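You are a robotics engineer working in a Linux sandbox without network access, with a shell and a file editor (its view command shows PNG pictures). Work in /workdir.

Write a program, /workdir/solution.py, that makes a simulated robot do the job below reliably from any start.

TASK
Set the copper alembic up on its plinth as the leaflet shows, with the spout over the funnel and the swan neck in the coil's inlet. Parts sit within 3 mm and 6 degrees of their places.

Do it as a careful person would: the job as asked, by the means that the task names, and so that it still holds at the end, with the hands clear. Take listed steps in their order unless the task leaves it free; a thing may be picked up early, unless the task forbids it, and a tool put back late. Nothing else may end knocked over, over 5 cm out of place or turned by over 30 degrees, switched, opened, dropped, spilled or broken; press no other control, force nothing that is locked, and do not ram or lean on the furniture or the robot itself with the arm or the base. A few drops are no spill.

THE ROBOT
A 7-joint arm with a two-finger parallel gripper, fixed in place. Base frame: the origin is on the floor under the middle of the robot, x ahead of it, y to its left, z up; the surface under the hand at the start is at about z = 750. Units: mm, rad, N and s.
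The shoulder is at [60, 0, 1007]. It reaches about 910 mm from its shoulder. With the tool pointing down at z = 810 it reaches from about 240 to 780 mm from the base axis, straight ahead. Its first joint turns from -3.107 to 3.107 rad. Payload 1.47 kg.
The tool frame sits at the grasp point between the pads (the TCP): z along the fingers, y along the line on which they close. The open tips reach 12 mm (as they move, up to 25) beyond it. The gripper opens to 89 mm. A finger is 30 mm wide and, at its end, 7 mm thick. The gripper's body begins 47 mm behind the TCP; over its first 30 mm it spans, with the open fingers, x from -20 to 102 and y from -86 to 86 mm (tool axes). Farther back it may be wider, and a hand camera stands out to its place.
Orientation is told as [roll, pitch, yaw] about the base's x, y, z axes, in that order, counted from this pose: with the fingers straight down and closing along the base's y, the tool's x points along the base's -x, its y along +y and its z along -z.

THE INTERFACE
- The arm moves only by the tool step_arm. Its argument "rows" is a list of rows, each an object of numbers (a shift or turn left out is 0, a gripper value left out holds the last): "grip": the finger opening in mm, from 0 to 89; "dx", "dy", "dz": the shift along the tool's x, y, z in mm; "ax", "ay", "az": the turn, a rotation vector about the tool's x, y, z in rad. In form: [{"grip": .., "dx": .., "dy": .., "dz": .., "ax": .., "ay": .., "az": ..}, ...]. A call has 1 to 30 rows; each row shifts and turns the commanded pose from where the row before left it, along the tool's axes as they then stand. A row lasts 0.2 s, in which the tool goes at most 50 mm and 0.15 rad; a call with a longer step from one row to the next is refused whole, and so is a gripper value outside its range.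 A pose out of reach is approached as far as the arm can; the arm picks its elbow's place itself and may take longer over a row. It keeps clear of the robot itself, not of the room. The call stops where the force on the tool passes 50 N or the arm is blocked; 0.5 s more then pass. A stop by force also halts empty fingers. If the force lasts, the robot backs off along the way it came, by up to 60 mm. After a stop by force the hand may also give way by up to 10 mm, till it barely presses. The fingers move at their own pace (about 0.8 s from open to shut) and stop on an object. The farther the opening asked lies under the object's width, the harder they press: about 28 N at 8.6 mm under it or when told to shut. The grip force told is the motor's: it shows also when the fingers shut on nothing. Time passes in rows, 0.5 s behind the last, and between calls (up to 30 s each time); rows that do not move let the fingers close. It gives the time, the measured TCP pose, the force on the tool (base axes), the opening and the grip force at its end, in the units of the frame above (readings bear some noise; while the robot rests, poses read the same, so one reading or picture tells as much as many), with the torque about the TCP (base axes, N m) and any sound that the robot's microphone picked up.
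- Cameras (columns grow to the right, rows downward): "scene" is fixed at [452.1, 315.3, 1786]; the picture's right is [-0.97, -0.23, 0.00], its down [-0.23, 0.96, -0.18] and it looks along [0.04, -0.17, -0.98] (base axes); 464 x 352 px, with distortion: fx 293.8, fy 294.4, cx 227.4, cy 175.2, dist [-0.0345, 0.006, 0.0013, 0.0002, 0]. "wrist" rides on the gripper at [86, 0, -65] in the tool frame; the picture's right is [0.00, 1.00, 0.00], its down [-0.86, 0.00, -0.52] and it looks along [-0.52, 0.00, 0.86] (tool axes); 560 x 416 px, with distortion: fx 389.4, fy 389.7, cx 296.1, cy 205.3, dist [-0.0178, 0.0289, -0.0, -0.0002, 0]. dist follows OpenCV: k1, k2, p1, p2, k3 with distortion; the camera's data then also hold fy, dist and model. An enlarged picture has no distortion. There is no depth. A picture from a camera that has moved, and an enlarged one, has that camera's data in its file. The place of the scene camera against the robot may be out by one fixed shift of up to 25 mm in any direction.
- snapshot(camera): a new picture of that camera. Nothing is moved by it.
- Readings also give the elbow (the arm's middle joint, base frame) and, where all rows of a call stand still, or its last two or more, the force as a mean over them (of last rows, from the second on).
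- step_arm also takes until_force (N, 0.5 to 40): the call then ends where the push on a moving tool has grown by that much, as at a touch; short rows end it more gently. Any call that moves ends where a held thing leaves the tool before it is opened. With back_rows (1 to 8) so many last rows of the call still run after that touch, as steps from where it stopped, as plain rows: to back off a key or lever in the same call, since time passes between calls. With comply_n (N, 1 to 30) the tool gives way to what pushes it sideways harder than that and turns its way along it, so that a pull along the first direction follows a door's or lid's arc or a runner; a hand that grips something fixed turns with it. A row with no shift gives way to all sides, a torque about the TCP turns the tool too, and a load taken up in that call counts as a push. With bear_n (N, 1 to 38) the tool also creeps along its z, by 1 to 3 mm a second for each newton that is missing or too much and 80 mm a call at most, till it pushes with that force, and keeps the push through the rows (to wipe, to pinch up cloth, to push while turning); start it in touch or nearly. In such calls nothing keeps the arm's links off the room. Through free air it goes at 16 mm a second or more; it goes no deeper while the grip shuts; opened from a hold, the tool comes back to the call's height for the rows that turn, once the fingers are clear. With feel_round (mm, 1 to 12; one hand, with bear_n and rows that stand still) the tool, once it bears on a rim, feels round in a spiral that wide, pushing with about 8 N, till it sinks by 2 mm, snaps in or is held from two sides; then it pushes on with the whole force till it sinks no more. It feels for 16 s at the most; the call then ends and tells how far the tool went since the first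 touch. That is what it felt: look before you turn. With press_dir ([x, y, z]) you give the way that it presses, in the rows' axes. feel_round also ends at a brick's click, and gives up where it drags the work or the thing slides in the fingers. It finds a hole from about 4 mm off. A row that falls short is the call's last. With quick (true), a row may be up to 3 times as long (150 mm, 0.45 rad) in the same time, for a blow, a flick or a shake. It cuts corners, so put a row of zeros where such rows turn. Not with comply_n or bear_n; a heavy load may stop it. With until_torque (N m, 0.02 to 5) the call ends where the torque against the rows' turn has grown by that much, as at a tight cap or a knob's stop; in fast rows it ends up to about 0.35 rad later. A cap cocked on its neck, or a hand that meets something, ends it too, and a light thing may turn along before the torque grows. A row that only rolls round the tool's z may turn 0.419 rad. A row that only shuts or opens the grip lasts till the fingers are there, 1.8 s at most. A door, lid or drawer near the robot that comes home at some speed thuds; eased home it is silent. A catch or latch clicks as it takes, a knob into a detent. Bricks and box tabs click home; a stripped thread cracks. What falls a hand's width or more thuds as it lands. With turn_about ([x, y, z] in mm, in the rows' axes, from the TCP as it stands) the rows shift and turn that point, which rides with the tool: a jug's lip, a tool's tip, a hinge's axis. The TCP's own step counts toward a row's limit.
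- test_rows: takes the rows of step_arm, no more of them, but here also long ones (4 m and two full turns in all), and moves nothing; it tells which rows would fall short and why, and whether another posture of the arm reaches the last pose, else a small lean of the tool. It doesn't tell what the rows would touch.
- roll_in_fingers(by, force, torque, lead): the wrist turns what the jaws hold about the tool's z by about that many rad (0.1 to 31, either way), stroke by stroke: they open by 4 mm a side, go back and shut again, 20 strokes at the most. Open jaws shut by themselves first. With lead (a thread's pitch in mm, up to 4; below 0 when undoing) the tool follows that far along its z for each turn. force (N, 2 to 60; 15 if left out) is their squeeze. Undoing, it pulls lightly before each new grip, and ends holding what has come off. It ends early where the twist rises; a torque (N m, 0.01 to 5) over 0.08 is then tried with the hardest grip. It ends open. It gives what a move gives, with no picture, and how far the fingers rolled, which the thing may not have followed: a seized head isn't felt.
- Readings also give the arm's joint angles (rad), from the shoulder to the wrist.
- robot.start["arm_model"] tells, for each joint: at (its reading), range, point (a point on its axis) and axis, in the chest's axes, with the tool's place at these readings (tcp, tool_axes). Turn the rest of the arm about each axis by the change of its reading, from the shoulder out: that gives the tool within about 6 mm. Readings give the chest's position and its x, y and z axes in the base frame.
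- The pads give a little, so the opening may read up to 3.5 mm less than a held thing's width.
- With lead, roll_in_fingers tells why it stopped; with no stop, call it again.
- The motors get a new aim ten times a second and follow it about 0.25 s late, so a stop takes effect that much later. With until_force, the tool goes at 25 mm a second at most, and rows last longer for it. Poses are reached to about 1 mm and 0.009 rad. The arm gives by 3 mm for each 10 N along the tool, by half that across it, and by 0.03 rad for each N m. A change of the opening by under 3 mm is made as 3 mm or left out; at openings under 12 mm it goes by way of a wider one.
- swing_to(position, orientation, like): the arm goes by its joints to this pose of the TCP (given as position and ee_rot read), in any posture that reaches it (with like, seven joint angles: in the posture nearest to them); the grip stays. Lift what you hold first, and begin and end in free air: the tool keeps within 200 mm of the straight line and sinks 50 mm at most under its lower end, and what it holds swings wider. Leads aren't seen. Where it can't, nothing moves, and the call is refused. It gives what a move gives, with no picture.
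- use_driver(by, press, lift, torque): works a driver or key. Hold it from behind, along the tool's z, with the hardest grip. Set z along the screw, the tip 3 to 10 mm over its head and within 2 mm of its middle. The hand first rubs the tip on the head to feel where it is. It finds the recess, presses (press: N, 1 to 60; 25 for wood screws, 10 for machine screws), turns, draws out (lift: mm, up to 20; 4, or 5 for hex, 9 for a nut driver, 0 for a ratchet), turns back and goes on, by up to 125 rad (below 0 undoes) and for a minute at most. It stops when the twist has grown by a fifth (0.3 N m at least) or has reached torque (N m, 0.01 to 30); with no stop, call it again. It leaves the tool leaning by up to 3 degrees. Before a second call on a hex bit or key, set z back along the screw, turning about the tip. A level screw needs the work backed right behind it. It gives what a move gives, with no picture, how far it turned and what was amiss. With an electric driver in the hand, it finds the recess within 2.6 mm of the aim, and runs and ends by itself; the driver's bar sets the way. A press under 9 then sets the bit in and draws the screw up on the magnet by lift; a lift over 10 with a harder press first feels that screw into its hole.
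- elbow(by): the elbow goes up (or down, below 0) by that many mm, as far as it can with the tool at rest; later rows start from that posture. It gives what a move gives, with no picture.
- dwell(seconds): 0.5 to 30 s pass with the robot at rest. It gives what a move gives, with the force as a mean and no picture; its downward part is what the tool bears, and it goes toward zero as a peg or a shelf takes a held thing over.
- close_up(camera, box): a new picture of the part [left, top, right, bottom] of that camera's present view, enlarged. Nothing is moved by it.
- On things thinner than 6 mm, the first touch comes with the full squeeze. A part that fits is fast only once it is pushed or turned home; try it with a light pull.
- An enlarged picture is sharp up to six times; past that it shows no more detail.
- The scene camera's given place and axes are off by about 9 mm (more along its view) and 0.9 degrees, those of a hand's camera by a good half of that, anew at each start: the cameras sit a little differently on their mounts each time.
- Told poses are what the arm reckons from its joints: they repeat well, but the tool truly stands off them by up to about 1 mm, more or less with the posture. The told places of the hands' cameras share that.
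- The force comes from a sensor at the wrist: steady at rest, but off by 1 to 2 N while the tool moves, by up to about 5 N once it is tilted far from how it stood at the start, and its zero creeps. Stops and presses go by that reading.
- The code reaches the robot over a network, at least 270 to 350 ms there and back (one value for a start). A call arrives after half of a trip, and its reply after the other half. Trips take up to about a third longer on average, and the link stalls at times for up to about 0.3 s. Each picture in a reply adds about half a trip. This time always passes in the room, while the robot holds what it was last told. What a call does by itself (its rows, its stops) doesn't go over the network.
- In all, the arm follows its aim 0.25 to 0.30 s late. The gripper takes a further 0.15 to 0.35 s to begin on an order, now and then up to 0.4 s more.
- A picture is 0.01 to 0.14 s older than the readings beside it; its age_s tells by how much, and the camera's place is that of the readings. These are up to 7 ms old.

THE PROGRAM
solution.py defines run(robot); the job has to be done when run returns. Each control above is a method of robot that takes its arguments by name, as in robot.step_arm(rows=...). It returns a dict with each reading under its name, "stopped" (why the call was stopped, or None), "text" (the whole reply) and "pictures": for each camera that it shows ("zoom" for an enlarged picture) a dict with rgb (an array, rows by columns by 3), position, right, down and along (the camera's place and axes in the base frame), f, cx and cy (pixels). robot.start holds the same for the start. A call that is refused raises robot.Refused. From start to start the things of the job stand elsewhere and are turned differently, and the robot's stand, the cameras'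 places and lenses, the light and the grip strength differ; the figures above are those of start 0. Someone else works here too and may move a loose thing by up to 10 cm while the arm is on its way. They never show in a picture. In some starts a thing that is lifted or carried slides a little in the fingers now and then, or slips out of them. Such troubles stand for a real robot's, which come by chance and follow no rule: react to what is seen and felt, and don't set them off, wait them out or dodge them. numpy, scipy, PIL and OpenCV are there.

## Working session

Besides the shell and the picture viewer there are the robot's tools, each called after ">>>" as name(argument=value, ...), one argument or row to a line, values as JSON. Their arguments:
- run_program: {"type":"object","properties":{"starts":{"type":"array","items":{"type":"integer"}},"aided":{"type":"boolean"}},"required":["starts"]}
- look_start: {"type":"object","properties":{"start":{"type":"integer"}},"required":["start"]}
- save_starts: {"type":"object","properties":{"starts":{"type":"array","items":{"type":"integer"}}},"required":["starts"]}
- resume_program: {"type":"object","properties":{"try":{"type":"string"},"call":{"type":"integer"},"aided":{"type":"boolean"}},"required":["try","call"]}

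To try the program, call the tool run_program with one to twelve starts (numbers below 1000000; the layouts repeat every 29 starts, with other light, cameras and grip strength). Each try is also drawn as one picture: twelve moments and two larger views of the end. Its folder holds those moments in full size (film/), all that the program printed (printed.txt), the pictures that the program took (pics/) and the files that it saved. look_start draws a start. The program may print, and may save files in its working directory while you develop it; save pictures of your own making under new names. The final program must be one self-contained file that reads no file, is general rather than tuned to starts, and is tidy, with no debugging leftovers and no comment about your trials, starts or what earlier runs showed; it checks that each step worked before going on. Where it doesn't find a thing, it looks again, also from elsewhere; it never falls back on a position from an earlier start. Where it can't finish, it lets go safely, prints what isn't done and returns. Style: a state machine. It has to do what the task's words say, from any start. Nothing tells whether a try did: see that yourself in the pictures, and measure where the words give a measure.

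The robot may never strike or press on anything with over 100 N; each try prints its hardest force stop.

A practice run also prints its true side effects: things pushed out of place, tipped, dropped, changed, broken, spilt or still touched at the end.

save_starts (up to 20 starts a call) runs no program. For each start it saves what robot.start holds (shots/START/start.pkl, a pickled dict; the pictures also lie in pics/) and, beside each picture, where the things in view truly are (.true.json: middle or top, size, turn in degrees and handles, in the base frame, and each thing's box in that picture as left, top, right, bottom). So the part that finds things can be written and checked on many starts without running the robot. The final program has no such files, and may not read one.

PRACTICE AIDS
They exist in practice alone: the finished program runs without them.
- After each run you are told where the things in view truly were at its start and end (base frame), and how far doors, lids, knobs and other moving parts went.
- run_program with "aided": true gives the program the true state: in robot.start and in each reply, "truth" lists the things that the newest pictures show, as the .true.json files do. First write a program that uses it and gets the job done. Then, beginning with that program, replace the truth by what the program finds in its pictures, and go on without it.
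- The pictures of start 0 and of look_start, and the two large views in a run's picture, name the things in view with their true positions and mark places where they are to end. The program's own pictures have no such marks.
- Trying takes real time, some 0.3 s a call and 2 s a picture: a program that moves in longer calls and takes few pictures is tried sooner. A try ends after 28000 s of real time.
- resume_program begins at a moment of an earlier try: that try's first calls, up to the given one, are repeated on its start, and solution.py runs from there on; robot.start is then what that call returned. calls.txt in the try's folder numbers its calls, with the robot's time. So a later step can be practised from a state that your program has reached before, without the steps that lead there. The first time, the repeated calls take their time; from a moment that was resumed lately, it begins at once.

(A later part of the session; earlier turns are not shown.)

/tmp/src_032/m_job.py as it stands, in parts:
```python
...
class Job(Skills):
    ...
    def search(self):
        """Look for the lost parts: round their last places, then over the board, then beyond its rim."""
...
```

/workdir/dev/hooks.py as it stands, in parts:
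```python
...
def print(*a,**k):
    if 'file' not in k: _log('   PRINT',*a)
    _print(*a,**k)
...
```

```bash
cd /workdir && for s in 1072 1078 1080; do echo "== $s"; grep -B4 -A3 "PRINT.*\(not where\|changed\)" runs/033_start$s/log.txt | grep -v "^position\|^ee_rot\|^ft_\|^torque\|^finger\|^gripper\|^joint\|^elbow\|^chest" | cut -c1-200; done; echo == 1075; grep "plan cost\|INSPECT\|placed\|PRINT" runs/033_start1075/log.txt | cut -c1-170
```

```text
== 1072
 389.2 #211 INSPECT pedestal
 401.1 #218    fit102 <genexpr>       pedestal    v[71, 72] sup 0.40 n  934 d[-0.37 -0.21  0.02] r[-0.19 -0.03 -0.  ]
 401.1 #218    found [71, 72] [('pedestal', 0.42, array([ 647.94, -276.99,  805.46]), '')]
 401.1 #218    fit103 <genexpr>       pedestal    v[71, 72] sup 0.40 n  934 d[-0.01 -0.02 -0.08] r[ 0.05 -0.03 -0.  ]
 401.1 #218    PRINT The pedestal is not where it was.
 401.1 #218    seen 
 401.1 #218 SEARCH pedestal
 413.1 #226    found [73, 74, 75, 76] [('pedestal', 0.79, array([ 628.53, -180.45,  805.87]), '')]
--
 617.9 #335    seen 
 617.9 #335 GRASP coil
 633.1 #338    fit164 grasp           coil        v[114] sup 0.52 n 1058 d[ 0.09 -0.07  0.1 ] r[ 0.25 -0.19  0.14]
 633.1 #338    fit165 check_others    thermometer v[114] sup 0.26 n  170 d[ 0.37 -0.27  0.07] r[-1.06  0.16  0.65]
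 633.1 #338    PRINT The thermometer is not where it was.
 633.1 #338    !! Setback('things have changed round the coil') 
 633.1 #338    PRINT grasp: things have changed round the coil
 633.1 #338 RECOVER coil
 638.1 #340    feel touched=False left[-0.28 -0.49  1.1 ] df[-0.3  0.   0.1] 
 639.1 #341    feel touched=False left[-0.18 -0.39  0.8 ] df[ 0.1 -0.2  0. ] 
--
 669.7 #360    seen 
 669.7 #360 GRASP coil
 682.9 #363    fit181 grasp           coil        v[124] sup 0.52 n 1059 d[0.33 0.03 0.09] r[ 0.35 -0.12  0.14]
 682.9 #363    fit182 check_others    thermometer v[124] sup 0.26 n  171 d[ 0.51 -0.87 -0.12] r[-2.02 -1.19  1.56]
 682.9 #363    PRINT The thermometer is not where it was.
 682.9 #363    !! Setback('things have changed round the coil') 
 682.9 #363    PRINT grasp: things have changed round the coil
 682.9 #363 RECOVER coil
 687.9 #365    feel touched=False left[-0.76  0.02  0.28] df[0.2 0.  0. ] 
 688.9 #366    feel touched=False left[-0.56  0.12  0.08] df[-0.1  0.   0.2] 
== 1078
 569.8 #310 GRASP coil
 576.0 #313    fit151 grasp           coil        v[100] sup 0.01 n 1051 d[-0.32  0.36  0.02] r[-0.01  0.01  0.02]
 576.0 #313    fit152 check_others    swan neck   v[100] sup 0.85 n  174 d[-0.38  0.12 -0.08] r[0.16 0.17 0.08]
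 576.0 #313    !! Setback('things have changed round the coil') 
 576.0 #313    PRINT grasp: things have changed round the coil
 576.0 #313 RECOVER coil
 581.1 #315    feel touched=False left[-0.32 -0.2  -0.36] df[0.3 0.2 0. ] 
 582.1 #316    feel touched=False left[-0.42 -0.4   0.54] df[-0.1 -0.2  0.2] 
== 1080
 431.4 #248    !! Setback('the arm stopped: stopped in row 6: the held thing left the tool; the commanded pose is now the measured one') 
 431.4 #248    PRINT carry: the arm stopped: stopped in row 6: the held thing left the tool; the commanded pose is now the measured one
 431.4 #248 RECOVER pedestal
 433.2 #249    PRINT The pedestal is not where it was.
 435.9 #250    feel touched=False left[-0.16 -0.19  0.66] df[ 0.   0.1 -0.3] 
 436.9 #251    feel touched=False left[-0.06 -0.19  0.26] df[ 0.   0.  -0.1] 
 436.9 #251 SEARCH pedestal
--
 653.9 #382    seen 
 653.9 #382 GRASP bucket
 658.4 #385    fit190 grasp           bucket      v[120] sup 0.04 n  594 d[ 0.71  0.52 -0.17] r[-0.01  0.05 -0.23]
 658.4 #385    fit191 check_others    thermometer v[120] sup 0.08 n  154 d[-1.27  0.82  0.48] r[-0.15  0.2  -0.14]
 658.4 #385    PRINT The thermometer is not where it was.
 658.4 #385    !! Setback('things have changed round the bucket') 
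 658.4 #385    PRINT grasp: things have changed round the bucket
 658.4 #385 RECOVER bucket
 663.4 #387    feel touched=False left[ 0.19 -0.32 -0.49] df[ 0.  -0.1 -0.1] 
 664.4 #388    feel touched=False left[ 0.29 -0.32 -0.39] df[0.  0.1 0. ] 
== 1075
  47.2 #31 INSPECT helmet
  84.9 #35    plan cost 8.3 w57 lean 30>30 src[846.11 189.26 759.71] tilt 0 dst[ 618.35 -145.12  759.31] tcp[ 3.86 -6.68 35.36]
 120.6 #54    placed off[ 285.17 -135.14 -160.33] misfit[315.81 160.3    0.61] 
 120.6 #54 INSPECT burner
 133.2 #60    plan cost 4.7 w40 lean 10>20 src[531.54 247.32 757.57] tilt 21 dst[753.03 139.88 773.28] tcp[ 1.54 -2.68 37.17]
 173.2 #81    placed off[-0.46  0.23  0.2 ] misfit[0.4  0.2  0.24] 
 173.2 #81 INSPECT stove ring
 185.0 #87    plan cost 3.6 w58 lean 10>10 src[561.39 332.93 759.99] tilt 0 dst[753.38 140.29 773.28] tcp[-1.5  -1.5  58.05]
 220.7 #109    placed off[ 0.35 -0.02  0.17] misfit[0.41 0.17 0.43] 
 220.7 #109 INSPECT boiler
 232.2 #116    plan cost 4.2 w49 lean 18>30 src[670.65 437.68 755.48] tilt 12 dst[752.94 140.01 820.28] tcp[ 9.69 -2.6  78.38]
 267.8 #137    placed off[-0.04 -0.34 -0.32] misfit[0.33 0.32 0.17] 
 267.8 #137 INSPECT column
 277.4 #143    plan cost 3.5 w49 lean 10>10 src[697.96 245.08 759.91] tilt 0 dst[753.04 140.19 879.28] tcp[-0.   -2.39 50.56]
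 309.0 #162    placed off[ 0.13  0.16 -0.09] misfit[0.22 0.09 0.4 ] 
 309.0 #162 INSPECT sieve
 318.2 #167    plan cost 4.7 w12 lean 13>30 src[527.33  39.87 756.81] tilt 17 dst[753.39 140.4  889.28] tcp[ 0.    1.58 72.24]
 368.7 #193    placed off[-0.44 -0.21  0.06] misfit[0.44 0.06 0.23] 
 368.7 #193 INSPECT helmet
 380.1 #198    plan cost 4.0 w57 lean 20>20 src[ 617.36 -146.45  759.68] tilt 0 dst[753.48 140.69 919.28] tcp[ 2.64 -4.57 36.5 ]
 421.1 #220    placed off[-0.43 -0.09 -0.03] misfit[0.48 0.03 0.12] 
 421.1 #220 INSPECT pedestal
 431.9 #226    plan cost 3.7 w50 lean 10>10 src[ 639.55 -251.56  759.23] tilt 0 dst[753.36   0.46 773.26] tcp[-2.05 -1.18 95.41]
 467.1 #249    placed off[ 0.29 -0.38  0.22] misfit[0.67 0.22 0.21] 
 467.1 #249 INSPECT phial
 477.0 #254    plan cost 4.0 w32 lean 30>30 src[518.7  -16.32 750.75] tilt 0 dst[753.23 -57.69 773.25] tcp[ 0.   -0.25 45.57]
 547.3 #299    placed off[-0.11 -0.47  0.08] misfit[0.39 0.08 0.19] 
 547.3 #299 INSPECT funnel
 559.0 #304    plan cost 4.1 w32 lean 20>20 src[ 747.84 -316.67  759.68] tilt 0 dst[753.33 -57.03 813.25] tcp[-4.61 -2.66 44.61]
 596.2 #326    placed off[-0.67  0.03  0.  ] misfit[0.6  0.   0.22] 
 596.2 #326 INSPECT bucket
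 607.9 #331    plan cost 3.5 w56 lean 10>10 src[ 556.81 -292.38  759.68] tilt 0 dst[752.97  -0.13 854.26] tcp[-0.57 -2.12 63.42]
 648.2 #355    placed off[ 0.39 -0.16  0.15] misfit[0.45 0.13 0.81] 
 648.2 #355 INSPECT bucket
 657.5 #360 INSPECT coil
 673.4 #367    plan cost 4.3 w16 lean 20>20 src[615.58 150.17 759.12] tilt 0 dst[753.29   0.21 862.26] tcp[-1.47  3.55 88.61]
 722.1 #390    placed off[-0.81  0.1   0.02] misfit[0.76 0.02 0.65] 
 722.1 #390 INSPECT coil
 734.9 #397    plan cost 4.3 w16 lean 20>20 src[754.54   1.46 861.86] tilt 1 dst[753.38   0.16 862.26] tcp[ 1.04  2.51 91.71]
 784.6 #423    placed off[-0.17 -0.32  0.02] misfit[0.15 0.01 0.47] 
 784.6 #423 INSPECT coil
 798.4 #430 INSPECT swan neck
 806.7 #434    plan cost 4.8 w7.6 lean 29>29 src[ 827.74 -128.98  759.54] tilt 0 dst[753.4  140.12 923.28] tcp[ 71.74 -10.36  93.04]
 844.3 #453    placed off[-0.2  -0.12  0.12] misfit[0.25 0.18 0.19] 
 844.3 #453 INSPECT swan neck
 852.8 #458 INSPECT thermometer
 862.8 #463    plan cost 21.0 w28 lean 1>1 src[ 694.33 -192.3   765.13] tilt 89 dst[ 580.87 -159.08  765.33] tcp[-0.   24.77 20.  ]
 896.1 #484    placed off[ 300.12 -172.07 -224.65] misfit[336.28 247.32 178.04] 
 896.1 #484 INSPECT thermometer
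 904.6 #489    plan cost 15.0 w28 lean 20>70 src[ 581.23 -159.59  765.45] tilt 90 dst[ 708.34 -250.1   762.25] tcp[-0.   27.04 29.14]
 939.4 #508    placed off[ 390.93  -45.7  -228.1 ] misfit[393.4  228.12 140.21] 
 939.4 #508 INSPECT thermometer
 953.3 #516    plan cost 8.9 w28 lean 1>0 src[ 707.63 -250.36  762.79] tilt 1 dst[ 708.34 -250.1   762.25] tcp[-0.   -0.   46.77]
1034.1 #573    placed off[ 390.53  -44.83 -228.07] misfit[392.97 228.09  99.79] 
1034.1 #573 INSPECT thermometer
1046.3 #580    plan cost 4.3 w28 lean 21>20 src[ 708.21 -249.9   762.65] tilt 1 dst[753.59 140.44 990.28] tcp[-0.   -6.42 48.64]
1087.7 #599    placed off[-0.17 -0.25  0.02] misfit[0.29 0.02 0.18] 
1087.7 #599 INSPECT thermometer
1108.3 #608    PRINT The alembic is set up.
```

```bash
cd /workdir && awk '$1>=477 && $1<=548' runs/033_start1075/log.txt | cut -c1-170 | grep -v "look_at_load" ; echo ......; awk '$1>=722 && $1<=735' runs/033_start1075/log.txt | cut -c1-170; echo .....; awk '$1>=939 && $1<=1035' runs/033_start1075/log.txt | cut -c1-170 | grep -v "look_at_load"
```

```text
 477.0 #254    fit111 <genexpr>       phial       v[79, 80] sup 0.75 n  706 d[-0.02  0.43 -0.37] r[ 0.01 -0.19  0.  ]
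 477.0 #254    plan cost 4.0 w32 lean 30>30 src[518.7  -16.32 750.75] tilt 0 dst[753.23 -57.69 773.25] tcp[ 0.   -0.25 45.57]
 477.0 #254    seen 
 477.0 #254 GRASP phial
 482.2 #257    fit112 grasp           phial       v[81] sup 0.69 n  353 d[ 0.16  0.21 -0.1 ] r[-0.04  0.05 -0.  ]
 484.3 #258    feel touched=False left[-0.25 -0.22  0.11] df[ 0.  -0.2  0.2] 
 486.8 #259    feel touched=False left[-0.23 -0.03  0.18] df[-0.1 -0.1  0. ] 
 489.1 #260    grip 0 gap 32.1 force 28.0 f[ 0.1 -0.2  1. ] dz 0.2 q[-0.02  0.6  -0.    1.7  -0.02  1.36 -0.01]
 492.0 #262 CARRY phial
 498.4 #263 INSERT phial
 498.4 #264    fit115 group 8 v[83] sup 0.63 n 1063 d[0.23 0.19] r-0.02
 501.4 #266    fit117 group 8 v[83, 84] sup 0.61 n 1822 d[-0.06  0.2 ] r-0.01
 509.7 #271    feel touched=True left[ 0.26 -0.27  2.03] df[ 0.  -0.4  0.6] 
 512.0 #274    fit120 group 8 v[83, 86] sup 0.61 n 1871 d[-0.   -0.01] r0.00
 520.1 #279    feel touched=True left[0.46 0.08 3.42] df[0.4 0.2 0.6] 
 522.4 #282    fit123 group 8 v[83, 88] sup 0.62 n 1878 d[ 0.03 -0.02] r0.01
 526.9 #284    feel touched=True left[-0.25 -1.07  8.19] df[-0.6 -0.2  0.2] 
 529.2 #287    fit126 group 8 v[83, 90] sup 0.61 n 1860 d[ 0.04 -0.01] r-0.01
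 533.8 #289    feel touched=True left[ 0.63 -0.34  9.09] df[0.3 0.1 1. ] 
 536.0 #292    fit129 group 8 v[83, 92] sup 0.63 n 1822 d[-0.04 -0.09] r0.00
 540.7 #294    feel touched=False left[ 0.35 -0.1  -0.46] df[ 0.4 -0.4 -0.1] 
 542.8 #295    feel touched=True left[ 0.9  -0.41  3.48] df[ 0.9 -0.5  1.3] 
 542.8 #296    centre away[ 0.78  0.38 -0.45] moved[ 0.11 -0.08  0.03] calls 0 df[0. 0. 0.]
 542.8 #296 RELEASE phial
 544.8 #297    grip 44.0 gap 43.5 force 0.1 f[-0.1 -0.3  0.6] dz -0.2 q[-0.17  0.97 -0.12  1.09  0.69  1.18  1.3 ]
 547.3 #298 CHECK phial
 547.3 #299    fit131 group 8 v[94] sup 0.49 n 1609 d[-0.11  0.39] r0.00
 547.3 #299    fit132 check           phial       v[94] sup 0.69 n  309 d[-0.53  0.15  0.08] r[-0.09 -0.13  0.01]
 547.3 #299    placed off[-0.11 -0.47  0.08] misfit[0.39 0.08 0.19] 
 547.3 #299 INSPECT funnel
......
 722.1 #389 CHECK coil
 722.1 #390    fit185 group 11 v[121] sup 0.56 n 2471 d[-0.12 -0.2 ] r0.01
 722.1 #390    fit186 check           coil        v[121] sup 0.40 n  720 d[0.09 0.88 0.02] r[ 0.09 -0.04  0.49]
 722.1 #390    placed off[-0.81  0.1   0.02] misfit[0.76 0.02 0.65] 
 722.1 #390 INSPECT coil
 730.4 #395    fit187 group 11 v[122, 123] sup 0.56 n 4552 d[0.1  0.16] r0.01
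 730.4 #395    fit188 <genexpr>       coil        v[122, 123] sup 0.54 n 1146 d[-0.11 -0.31 -0.61] r[-0.61 -0.4  -5.48]
 734.9 #397    fit189 locate          coil        v[122, 123, 124] sup 0.48 n 2190 d[0.37 0.55 0.19] r[ 0.98 -0.86 -0.26]
 734.9 #397    own coil 0.63
 734.9 #397    fit190 check_others    swan neck   v[124] sup 0.71 n  245 d[ 0.32 -0.61  0.04] r[-0.83  0.63  0.59]
 734.9 #397    fit191 check_others    thermometer v[122, 124] sup 0.62 n  318 d[ 0.04  0.47 -0.16] r[-0.89  0.65  0.8 ]
 734.9 #397    plan cost 4.3 w16 lean 20>20 src[754.54   1.46 861.86] tilt 1 dst[753.38   0.16 862.26] tcp[ 1.04  2.51 91.71]
 734.9 #397    seen 
 734.9 #397 GRASP coil
.....
 939.4 #507 CHECK thermometer
 939.4 #508    fit286 check           thermometer v[159] sup 0.71 n  163 d[-0.3  -0.52 -0.1 ] r[ 0.03 -0.03  0.01]
 939.4 #508    placed off[ 390.93  -45.7  -228.1 ] misfit[393.4  228.12 140.21] 
 939.4 #508 INSPECT thermometer
 950.9 #514    fit287 <genexpr>       thermometer v[160, 161] sup 0.71 n  347 d[0.32 0.14 0.5 ] r[-0.43  0.66 -0.62]
 953.3 #516    fit288 faced           thermometer v[160, 161, 162] sup 0.68 n  507 d[0.04 0.03 0.14] r[ 0.19 -0.12 -0.04]
 953.3 #516    fit289 faced           thermometer v[160, 161, 162] sup 0.62 n  571 d[-0.06 -0.05  0.17] r[-0.08  0.12  0.4 ]
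 953.3 #516    ticks v162 0.2 cos -0.79
 953.3 #516    ticks v162 0.2 cos 0.80
 953.3 #516    plan cost 8.9 w28 lean 1>0 src[ 707.63 -250.36  762.79] tilt 1 dst[ 708.34 -250.1   762.25] tcp[-0.   -0.   46.77]
 953.3 #516    seen 
 953.3 #516 GRASP thermometer
 959.7 #519    fit290 grasp           thermometer v[163] sup 0.75 n  212 d[-0.13 -0.01 -0.16] r[-0.18  0.21 -0.05]
 961.8 #520    feel touched=False left[ 0.07 -0.28 -1.3 ] df[-0.4  0.  -0.3] 
 964.2 #521    feel touched=False left[-0.05  0.3  -1.6 ] df[0.  0.  0.4] 
 966.0 #522    grip 0 gap 27.5 force 28.2 f[-0.3  0.1  0.8] dz 0.6 q[-0.37  1.01  0.02  0.96 -0.04  1.18 -1.03]
 967.9 #524 CARRY thermometer
 971.5 #525 INSERT thermometer
 971.5 #526    fit305 group 1 v[165] sup 0.80 n  185 d[-0.22  0.15] r0.00
 974.4 #528    fit311 group 1 v[165, 166] sup 0.76 n  333 d[-0.14  0.13] r0.01
 982.0 #533    feel touched=True left[0.38 0.1  6.84] df[-0.2  0.   0.7] 
 984.2 #536    fit318 group 1 v[165, 168] sup 0.72 n  335 d[-0.06  0.15] r0.01
 991.8 #541    feel touched=True left[ 0.16 -0.33  6.65] df[-0.1 -0.1  0.4] 
 994.1 #544    fit325 group 1 v[165, 170] sup 0.78 n  334 d[-0.2   0.12] r0.02
1001.8 #549    feel touched=True left[-0.18 -0.19  6.48] df[ 0.3 -0.2  0.7] 
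1004.0 #552    fit332 group 1 v[165, 172] sup 0.75 n  337 d[-0.2   0.17] r0.01
1009.3 #555    feel touched=True left[ 0.04 -0.09  6.65] df[-0.1  0.1  0.6] 
1011.6 #558    fit339 group 1 v[165, 174] sup 0.74 n  332 d[-0.13  0.11] r0.02
1019.3 #563    feel touched=True left[-0.16  0.04  6.35] df[0.2 0.1 0.8] 
1021.6 #566    fit346 group 1 v[165, 176] sup 0.71 n  318 d[-0.05  0.22] r-0.01
1026.5 #568    feel touched=False left[-0.09 -0.15  0.84] df[ 0.7 -1.2  0.7] 
1029.5 #569    feel touched=True left[ 0.22 -0.11  2.49] df[-0.8  0.8  0.1] 
1029.5 #570    centre away[ 45.65 391.67 228.44] moved[ 0.02  0.18 -0.11] calls 0 df[0. 0. 0.]
1029.5 #570 RELEASE thermometer
1031.6 #571    grip 40.0 gap 40.5 force 0.1 f[-0.3  0.1  0.4] dz -0.1 q[-0.45  0.99  0.15  1.   -0.13  1.15 -1.71]
1034.1 #572 CHECK thermometer
1034.1 #573    fit348 check           thermometer v[178] sup 0.66 n  212 d[ 0.06 -0.11 -0.07] r[-0.1   0.02 -0.06]
1034.1 #573    placed off[ 390.53  -44.83 -228.07] misfit[392.97 228.09  99.79] 
1034.1 #573 INSPECT thermometer
```

```bash
cd /workdir && cat > dev/t_probes.py <<'EOF'
import glob,re,sys
from collections import Counter,defaultdict
H=defaultdict(Counter);RE=Counter()
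for d in sorted(sum([glob.glob(f'runs/{r}_start*') for r in sys.argv[1:]],[])):
    L=open(d+'/log.txt').read().split('\n');state='';n=0;tp=None
    for l in L:
        m=re.match(r'\s*([\d.]+) #(\d+) ([A-Z_]+) ?(.*)',l)
        if m:
            if state=='INSERT':
                H[part+(' holder' if dstz<770 else '')][n-1]+=1
                if n>3: print(d,part,'probes',n,'t',m[1],'dstz',dstz,'->',m[3])
            state,part=m[3],m[4];n=0
        m=re.search(r'src\[(.*?)\].*dst\[(.*?)\]',l)
        if m:
            s,t=[list(map(float,x.split())) for x in m.groups()];dstz=t[2]
            if dstz>770 and abs(s[0]-t[0])<12 and abs(s[1]-t[1])<12: print(d,'RESEAT',part,l[:8],s,t)
        if state=='INSERT' and ' group ' in l: n+=1
        if state=='INSERT' and n==0 and 'feel' in l: n=2
for k in H: print(k,sorted(H[k].items()))
EOF
python dev/t_probes.py 030 032 033
```

```text
runs/030_start1049 helmet probes 8 t 423.9 dstz 919.34 -> RELEASE
runs/030_start1058 helmet probes 8 t 497.3 dstz 920.28 -> RELEASE
runs/030_start1059 helmet probes 7 t 414.5 dstz 919.64 -> RELEASE
runs/032_start1047 pedestal probes 5 t 517.0 dstz 772.39 -> RELEASE
runs/032_start1062 helmet probes 6 t 389.2 dstz 918.79 -> RELEASE
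runs/032_start1068 phial probes 5 t 471.1 dstz 773.83 -> RELEASE
runs/032_start1069 burner probes 4 t 182.0 dstz 774.23 -> RELEASE
runs/032_start1070 column probes 4 t 333.4 dstz 879.08 -> RELEASE
runs/033_start1072 helmet probes 5 t 384.5 dstz 919.29 -> RELEASE
runs/033_start1074 RESEAT coil  800.8 # [551.82, -49.47, 862.68] [553.72, -49.97, 862.75]
runs/033_start1075 phial probes 6 t 542.8 dstz 773.25 -> RELEASE
runs/033_start1075 RESEAT coil  734.9 # [754.54, 1.46, 861.86] [753.38, 0.16, 862.26]
runs/033_start1075 thermometer probes 7 t 1029.5 dstz 762.25 -> RELEASE
runs/033_start1080 boiler probes 6 t 237.1 dstz 818.35 -> RELEASE
runs/033_start1080 pedestal probes 7 t 545.5 dstz 771.4 -> RELEASE
runs/033_start1081 helmet probes 5 t 472.1 dstz 919.26 -> RELEASE
burner [(1, 35), (3, 1)]
stove ring [(-1, 2), (1, 35)]
boiler [(1, 34), (5, 1)]
column [(1, 33), (2, 2), (3, 1)]
sieve [(1, 35)]
helmet [(-1, 1), (1, 31), (2, 1), (4, 2), (5, 1), (6, 1), (7, 2)]
pedestal [(1, 33), (4, 1), (6, 1)]
phial [(1, 33), (4, 1), (5, 1)]
funnel [(1, 35)]
bucket [(-1, 2), (1, 35)]
coil holder [(1, 1)]
coil [(1, 37)]
swan neck [(1, 35)]
thermometer [(-1, 1), (1, 34)]
thermometer holder [(-1, 1), (1, 38), (6, 1)]
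sieve holder [(1, 1)]
helmet holder [(1, 1)]
```

```bash
cd /workdir && for r in 030_start1049 030_start1058 030_start1059 032_start1062 033_start1072 033_start1081; do echo == $r; awk '/INSPECT helmet/{f=1} /INSPECT pedestal/{f=0} f' runs/$r/log.txt | grep "plan cost\|feel\|centre\|placed\|grip\|SOUND" | cut -c1-175 | tail -n +1 | grep -v "touched=False"; done
```

```text
== 030_start1049
 326.6 #174    plan cost 4.1 w57 lean 0>0 src[549.35 202.62 759.01] tilt 0 dst[553.28  90.19 919.34] tcp[10.63 -2.85 37.43]
 342.5 #182    grip 0 gap 54.8 force 23.7 f[0.  0.4 0.7] dz 0.3 q[ 0.36  0.41  0.01  2.03 -0.01  0.7  -0.93]
 361.8 #193    feel touched=True left[-0.93 -0.32  2.52] df[0.2 0.2 0.6] 
 372.2 #201    feel touched=True left[ 0.17 -0.15  2.61] df[-0.5 -0.3  0.8] 
 382.2 #209    feel touched=True left[0.18 0.54 4.11] df[-0.5  0.3  0.9] 
 392.5 #217    feel touched=True left[ 0.61 -0.07  2.63] df[-0.3 -1.   1. ] 
 402.5 #225    feel touched=True left[ 0.32 -0.22  3.91] df[0.2 0.  1.1] 
 409.5 #230    feel touched=True left[0.24 0.16 2.7 ] df[0.  0.3 1. ] 
 422.3 #239    feel touched=True left[ 0.5  -0.04  2.98] df[0.  0.  0.9] 
 423.9 #241    centre away[-0.91  1.28 -0.02] moved[-1.02  1.05  0.08] calls 1 df[ 0.2 -0.1 -0.2]
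 425.4 #242    grip 69.0 gap 69.2 force 0.2 f[0.4 0.4 0.6] dz 0.0 q[ 0.26  0.08 -0.09  1.97  0.01  1.1  -0.1 ]
 427.9 #244    placed off[ 0.13 -0.53 -0.07] misfit[0.61 0.07 0.17] 
== 030_start1058
 345.9 #180    plan cost 9.4 w57 lean 28>28 src[773.2  312.76 790.44] tilt 122 dst[592.58 302.15 800.23] tcp[ 0.    6.21 11.24]
 363.9 #186    grip 0 gap 57.7 force 27.4 f[0.6 0.  0.3] dz -0.2 q[ 0.41  1.1   0.04  1.02 -0.42  0.61 -2.42]
 384.1 #197    feel touched=True left[0.17 0.16 4.51] df[ 0.5 -0.2  1. ] 
 386.0 #199    grip 69.0 gap 68.8 force 0.0 f[ 0.7 -0.1  0.5] dz 0.0 q[ 0.64  0.8  -0.33  1.4   0.65  1.22  0.86]
 388.5 #201    placed off[-161.39   -8.19 -118.82] misfit[181.3  164.7  122.34] 
 398.1 #206    plan cost 4.7 w57 lean 34>90 src[594.15 300.9  800.36] tilt 124 dst[603.1  139.96 920.28] tcp[ 0.   18.73 28.  ]
 412.2 #213    grip 0 gap 58.0 force 27.6 f[ 0.3 -0.3  0.2] dz -0.1 q[ 0.78  0.67 -0.05  1.67 -0.73  0.92  2.01]
 438.2 #225    feel touched=True left[ 0.49 -0.07  1.21] df[ 0.1 -0.3  1.8] 
 448.5 #233    feel touched=True left[-0.13  0.62  2.79] df[-0.3 -0.3  1. ] 
 458.7 #241    feel touched=True left[-0.52 -0.36  2.44] df[0.3 0.1 1. ] 
 468.9 #249    feel touched=True left[ 0.43 -0.43  2.44] df[0.1 0.  1.3] 
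 476.6 #255    feel touched=True left[-0.31  0.01  3.21] df[-0.1 -0.1  1.5] 
 483.4 #260    feel touched=True left[-0.26  0.13  2.59] df[0.  0.2 1.4] 
 494.6 #268    feel touched=True left[0.06 0.94 2.18] df[-0.2  0.4  1.5] 
 497.3 #271    centre away[-0.54  0.52  1.  ] moved[-0.79  0.6   0.09] calls 2 df[-0.1 -0.2 -1. ]
 498.8 #272    grip 69.0 gap 68.5 force 0.1 f[0.1 0.3 0.8] dz 0.1 q[-0.26  0.9   0.04  1.36  1.24  1.96  0.83]
 501.2 #274    placed off[-0.24 -0.11 -0.12] misfit[0.13 0.12 0.19] 
== 030_start1059
 332.0 #172    plan cost 6.2 w18 lean 50>50 src[883.86 162.45 749.38] tilt 1 dst[703.65 140.08 919.64] tcp[ 7.08 -7.08 78.76]
 346.1 #180    grip 0 gap 18.2 force 27.7 f[-0.1  1.6  0.4] dz 0.1 q[ 0.12  1.18 -0.02  0.87  1.03  0.61  1.72]
 364.4 #191    feel touched=True left[-0.21 -0.41  1.12] df[ 0.  -0.3  1. ] 
 371.7 #196    feel touched=True left[-0.03  0.23  2.74] df[-0.2  0.4  1. ] 
 378.8 #201    feel touched=True left[-0.03 -0.48  2.12] df[ 0.  -0.4  0.6] 
 385.5 #206    feel touched=True left[-0.05 -0.15  3.14] df[-0.1 -0.2  0.9] 
 395.7 #214    feel touched=True left[-0.22 -0.2   3.06] df[0.2 0.  1.2] 
 408.1 #223    feel touched=True left[0.16 0.2  6.61] df[ 0.3  0.  -0.8] 
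 410.5 #224    feel touched=True left[0.16 0.5  5.61] df[-0.3  0.2 -0.1] 
 414.5 #228    centre away[-0.7   1.06 -3.18] moved[-1.16  0.96 -0.02] calls 3 df[ 0.1 -0.1  0.8]
 416.0 #229    grip 30.0 gap 30.0 force 0.0 f[-0.1  1.3  0.2] dz -0.9 q[-0.1   0.65  0.05  1.23  0.82  1.4   1.29]
 418.5 #231    placed off[-0.2   0.23 -0.42] misfit[0.41 0.42 0.76] 
== 032_start1062
 321.6 #172    plan cost 4.0 w57 lean 10>10 src[508.69 195.58 759.23] tilt 0 dst[603.3   89.97 918.79] tcp[-8.59  0.   36.15]
 334.5 #179    grip 0 gap 58.0 force 27.9 f[0.2 0.2 0.3] dz 0.4 q[ 0.52  0.39 -0.04  2.05 -0.19  0.8   2.19]
 355.8 #190    feel touched=True left[ 0.59 -0.31  2.5 ] df[-0.4  0.1  1.1] 
 362.4 #195    feel touched=True left[0.2  0.21 4.1 ] df[ 0.3  0.  -0.3] 
 371.7 #202    feel touched=True left[-0.14  0.04  2.82] df[-0.7 -0.5  1.3] 
 378.4 #207    feel touched=True left[-0.06  0.28  2.54] df[ 0.1 -0.2  0.1] 
 387.6 #213    feel touched=True left[ 0.01 -0.4   2.74] df[-0.2  0.1  1.5] 
 389.2 #215    centre away[ 1.4   0.59 -0.05] moved[ 1.3   0.51 -0.17] calls 1 df[-0.1  0.  -0.2]
 390.7 #216    grip 69.0 gap 68.8 force 0.1 f[-0.2  0.4  0.4] dz 0.0 q[ 0.19  0.13 -0.03  1.97  0.02  0.86 -0.11]
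 393.1 #218    placed off[ 0.3  -0.15  0.13] misfit[0.44 0.13 0.11] 
== 033_start1072
 322.2 #172    plan cost 3.9 w57 lean 10>10 src[637.71 225.66 759.23] tilt 0 dst[653.21  90.56 919.29] tcp[ 8.59 -0.   36.15]
 336.2 #179    grip 0 gap 56.3 force 28.1 f[ 0.1 -0.1  2.3] dz 0.5 q[ 0.3   0.66  0.02  1.64  0.22  0.81 -1.41]
 357.1 #188    feel touched=True left[ 0.33 -0.06  1.74] df[-0.1  0.1  1. ] 
 364.4 #193    feel touched=True left[0.56 0.39 1.79] df[-0.7 -0.1  1.2] 
 371.2 #198    feel touched=True left[0.39 0.13 2.61] df[-0.2 -0.5  1.4] 
 379.9 #204    feel touched=True left[ 0.51 -0.12  6.61] df[ 0.2  0.5 -0.5] 
 384.5 #208    centre away[-0.51 -0.95 -3.44] moved[-0.42 -0.74  0.11] calls 2 df[0.  0.7 0.6]
 386.8 #209    grip 69.0 gap 69.3 force 0.1 f[ 0.1 -0.2  0. ] dz 0.0 q[ 0.2   0.27 -0.04  1.77 -0.02  0.91  0.16]
 389.2 #211    placed off[-0.68  0.38 -0.09] misfit[0.72 0.09 0.4 ] 
== 033_start1081
 401.6 #210    plan cost 4.0 w57 lean 1>0 src[601.06 195.28 759.57] tilt 1 dst[603.46  89.59 919.26] tcp[10.63 -2.85 37.43]
 416.5 #217    grip 0 gap 55.5 force 28.0 f[-0.6  0.1  0. ] dz 0.4 q[ 0.31  0.55  0.03  1.8  -0.03  0.8  -0.95]
 434.5 #226    feel touched=True left[-0.22  0.14  1.93] df[ 0.1 -0.3  0.8] 
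 444.7 #234    feel touched=True left[ 1.09 -0.36  4.18] df[ 0.2 -0.1  1. ] 
 455.2 #242    feel touched=True left[-0.07  0.21  2.79] df[ 0.  -0.1  0.9] 
 468.3 #251    feel touched=True left[0.25 0.28 3.64] df[0.  0.  0.6] 
 472.1 #255    centre away[ 0.6  -1.29 -0.67] moved[ 0.75 -1.5  -0.22] calls 3 df[0.1 0.3 0.1]
 473.8 #256    grip 69.0 gap 69.2 force 0.0 f[-0.3 -0.3 -0.1] dz 0.0 q[ 0.25  0.25 -0.1   1.76  0.02  1.14 -0.12]
 476.2 #258    placed off[ 0.46 -0.4   0.18] misfit[0.67 0.18 0.21] 
```

```bash
cd /workdir && for d in runs/03[023]_start*; do awk -v d=$d '/INSPECT helmet/{f=1} /INSPECT pedestal/{f=0} f && /plan cost/{p=$0} f&&/INSERT/{n=0} f&&/ group /{n++} f&&/centre away/{c=$0;m=n} f&&/placed/{sub(/.*plan cost/,"",p);sub(/src.*tcp/,"",p);sub(/.*centre/,"",c);sub(/moved.*/,"",c);x=$0;sub(/.*placed/,"",x);print substr(d,6),m-1,p,c,x}' $d/log.txt; done | cut -c1-200
```

```text
030_start1045 1  4.0 w57 lean 10>10 [-8.59  0.   36.15]  away[-0.43 -0.06 -0.16]   off[ 0.21  0.23 -0.02] misfit[0.35 0.02 0.21] 
030_start1048 1  4.8 w57 lean 36>50 [-2.06 -7.69 36.51]  away[-0.27  0.93  0.16]   off[-0.41 -0.72  0.06] misfit[0.9  0.06 0.19] 
030_start1049 7  4.1 w57 lean 0>0 [10.63 -2.85 37.43]  away[-0.91  1.28 -0.02]   off[ 0.13 -0.53 -0.07] misfit[0.61 0.07 0.17] 
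030_start1051 1  4.9 w57 lean 35>50 [-2.06 -7.69 36.51]  away[-0.79  0.14  1.89]   off[-0.28  0.66 -0.45] misfit[0.87 0.45 0.61] 
030_start1053 1  4.0 w57 lean 10>10 [-8.59  0.   36.15]  away[-0.47  0.32 -0.23]   off[ 0.5  -0.7   0.22] misfit[0.95 0.22 0.1 ] 
030_start1054 1  3.9 w57 lean 10>10 [-6.07 -6.07 36.15]  away[-0.59  0.43 -0.17]   off[ 0.37  0.16 -0.02] misfit[0.48 0.02 0.24] 
030_start1055 1  4.0 w57 lean 10>10 [ 7.44  4.29 36.15]  away[-0.1  -0.9   0.03]   off[ 0.28  0.7  -0.02] misfit[0.75 0.02 0.16] 
030_start1056 1  3.9 w57 lean 10>10 [-0.   -8.59 36.15]  away[-0.54 -0.55 -0.13]   off[0.12 0.26 0.02] misfit[0.25 0.02 0.08] 
030_start1057 1  3.9 w57 lean 10>10 [-2.22 -8.3  36.15]  away[-0.15 -0.09 -0.53]   off[ 0.11 -0.23  0.12] misfit[0.36 0.12 0.16] 
030_start1058 -1  9.4 w57 lean 28>28 [ 0.    6.21 11.24]   off[-161.39   -8.19 -118.82] misfit[181.3  164.7  122.34] 
030_start1058 7  4.7 w57 lean 34>90 [ 0.   18.73 28.  ]  away[-0.54  0.52  1.  ]   off[-0.24 -0.11 -0.12] misfit[0.13 0.12 0.19] 
030_start1059 6  6.2 w18 lean 50>50 [ 7.08 -7.08 78.76]  away[-0.7   1.06 -3.18]   off[-0.2   0.23 -0.42] misfit[0.41 0.42 0.76] 
032_start1047 1  4.0 w57 lean 10>10 [-8.3   2.22 36.15]  away[-0.12 -0.1   0.16]   off[-0.23  0.29 -0.09] misfit[0.45 0.09 0.28] 
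032_start1060 1  4.0 w57 lean 10>10 [-7.44  4.29 36.15]  away[-1.07 -0.69 -0.22]   off[-0.07 -0.04  0.07] misfit[0.2  0.07 0.26] 
032_start1061 1  3.9 w57 lean 0>0 [  2.85 -10.63  37.43]  away[-0.82  0.4   0.1 ]   off[ 0.7   0.84 -0.05] misfit[1.06 0.05 0.08] 
032_start1062 5  4.0 w57 lean 10>10 [-8.59  0.   36.15]  away[ 1.4   0.59 -0.05]   off[ 0.3  -0.15  0.13] misfit[0.44 0.13 0.11] 
032_start1063 1  3.9 w57 lean 10>10 [ 0.84 -3.14 40.44]  away[-0.53  0.61  0.4 ]   off[ 0.49  0.74 -0.09] misfit[0.8  0.09 0.26] 
032_start1064 1  4.0 w57 lean 0>0 [  2.85 -10.63  37.43]  away[-0.06  0.6  -0.46]   off[ 0.33 -0.54  0.04] misfit[0.78 0.04 0.36] 
032_start1065 1  4.1 w57 lean 20>20 [-1.37 -5.1  36.5 ]  away[-0.39 -0.71 -0.11]   off[-0.45 -0.29 -0.19] misfit[0.57 0.19 0.18] 
032_start1066 -1  10.0 w57 lean 27>3 [ 8.11 14.05 12.64]   off[-196.32 -170.1  -120.94] misfit[255.81 166.79 123.03] 
032_start1066 1  4.6 w57 lean 32>90 [ 9.36 16.22 28.  ]  away[-0.27  0.04  1.05]   off[ 0.24  0.76 -0.5 ] misfit[0.71 0.5  0.27] 
032_start1067 2  3.8 w57 lean 5>10 [-0.   -8.59 36.15]  away[-1.03  1.11 -0.49]   off[ 0.53  0.05 -0.08] misfit[0.55 0.08 0.1 ] 
032_start1068 1  4.1 w57 lean 10>10 [-7.44 -4.29 36.15]  away[-0.91 -0.26 -0.26]   off[-0.13  0.02  0.05] misfit[0.19 0.05 0.21] 
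032_start1069 1  4.0 w57 lean 10>10 [-8.59  0.   36.15]  away[-0.85 -0.31  0.52]   off[ 0.42  0.02 -0.19] misfit[0.45 0.19 0.1 ] 
032_start1070 1  4.1 w57 lean 10>10 [-8.3   2.22 36.15]  away[ 0.12 -0.33 -0.1 ]   off[-0.43 -0.14  0.02] misfit[0.42 0.02 0.14] 
033_start1071 1  4.0 w57 lean 10>10 [-8.3  -2.22 36.15]  away[ 0.31 -0.03 -3.51]   off[-0.11 -0.81  0.04] misfit[0.95 0.04 0.19] 
033_start1072 4  3.9 w57 lean 10>10 [ 8.59 -0.   36.15]  away[-0.51 -0.95 -3.44]   off[-0.68  0.38 -0.09] misfit[0.72 0.09 0.4 ] 
033_start1073 1  4.1 w57 lean 20>20 [-0.   -5.28 36.5 ]  away[ 0.78 -0.45 -0.22]   off[-0.64 -1.08  0.07] misfit[1.36 0.08 0.27] 
033_start1074 1  4.0 w57 lean 10>10 [-8.59  0.   36.15]  away[ 0.21 -0.28 -0.22]   off[-0.14 -0.59  0.06] misfit[0.72 0.06 0.18] 
033_start1075 -1  8.3 w57 lean 30>30 [ 3.86 -6.68 35.36]   off[ 285.17 -135.14 -160.33] misfit[315.81 160.3    0.61] 
033_start1075 1  4.7 w40 lean 10>20 [ 1.54 -2.68 37.17]  away[ 0.09 -0.25 -0.85]   off[-0.46  0.23  0.2 ] misfit[0.4  0.2  0.24] 
033_start1075 1  3.6 w58 lean 10>10 [-1.5  -1.5  58.05]  away[ 0.25  0.38 -0.05]   off[ 0.35 -0.02  0.17] misfit[0.41 0.17 0.43] 
033_start1075 1  4.2 w49 lean 18>30 [ 9.69 -2.6  78.38]  away[-0.05 -0.11  0.46]   off[-0.04 -0.34 -0.32] misfit[0.33 0.32 0.17] 
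033_start1075 1  3.5 w49 lean 10>10 [-0.   -2.39 50.56]  away[ 0.13  0.36 -0.22]   off[ 0.13  0.16 -0.09] misfit[0.22 0.09 0.4 ] 
033_start1075 1  4.7 w12 lean 13>30 [ 0.    1.58 72.24]  away[-0.52 -1.3  -0.38]   off[-0.44 -0.21  0.06] misfit[0.44 0.06 0.23] 
033_start1075 1  4.0 w57 lean 20>20 [ 2.64 -4.57 36.5 ]  away[-0.32 -0.36 -0.1 ]   off[-0.43 -0.09 -0.03] misfit[0.48 0.03 0.12] 
033_start1076 1  4.0 w57 lean 10>10 [-8.3   2.22 36.15]  away[-1.21  0.25 -3.23]   off[-0.77  0.26 -0.11] misfit[0.63 0.11 0.24] 
033_start1077 1  4.7 w57 lean 26>40 [ -0.   -12.04  36.35]  away[-0.99 -0.26 -0.8 ]   off[-0.85  0.61 -0.31] misfit[1.1  0.31 0.22] 
033_start1078 1  4.1 w57 lean 0>0 [10.63 -2.85 37.43]  away[-0.14 -0.18  0.01]   off[-0.21 -0.01 -0.02] misfit[0.25 0.02 0.3 ] 
033_start1079 -1  9.3 w57 lean 14>19 [ 0.   13.76 20.98]   off[-181.86  -50.43 -125.47] misfit[166.42 165.45 109.47] 
033_start1079 1  4.8 w57 lean 32>90 [ 0.   18.73 28.  ]  away[-0.02  0.29  0.23]   off[ 0.37  0.03 -0.26] misfit[0.43 0.26 0.06] 
033_start1080 1  4.9 w57 lean 35>50 [-2.06 -7.69 36.51]  away[ 0.13 -0.7   1.6 ]   off[-0.65 -0.66 -0.04] misfit[0.8  0.04 0.3 ] 
033_start1081 4  4.0 w57 lean 1>0 [10.63 -2.85 37.43]  away[ 0.6  -1.29 -0.67]   off[ 0.46 -0.4   0.18] misfit[0.67 0.18 0.21] 
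033_start1082 1  4.0 w57 lean 10>10 [-8.59  0.   36.15]  away[-0.74 -0.17 -0.35]   off[-0.22  0.42 -0.05] misfit[0.32 0.05 0.2 ] 
```

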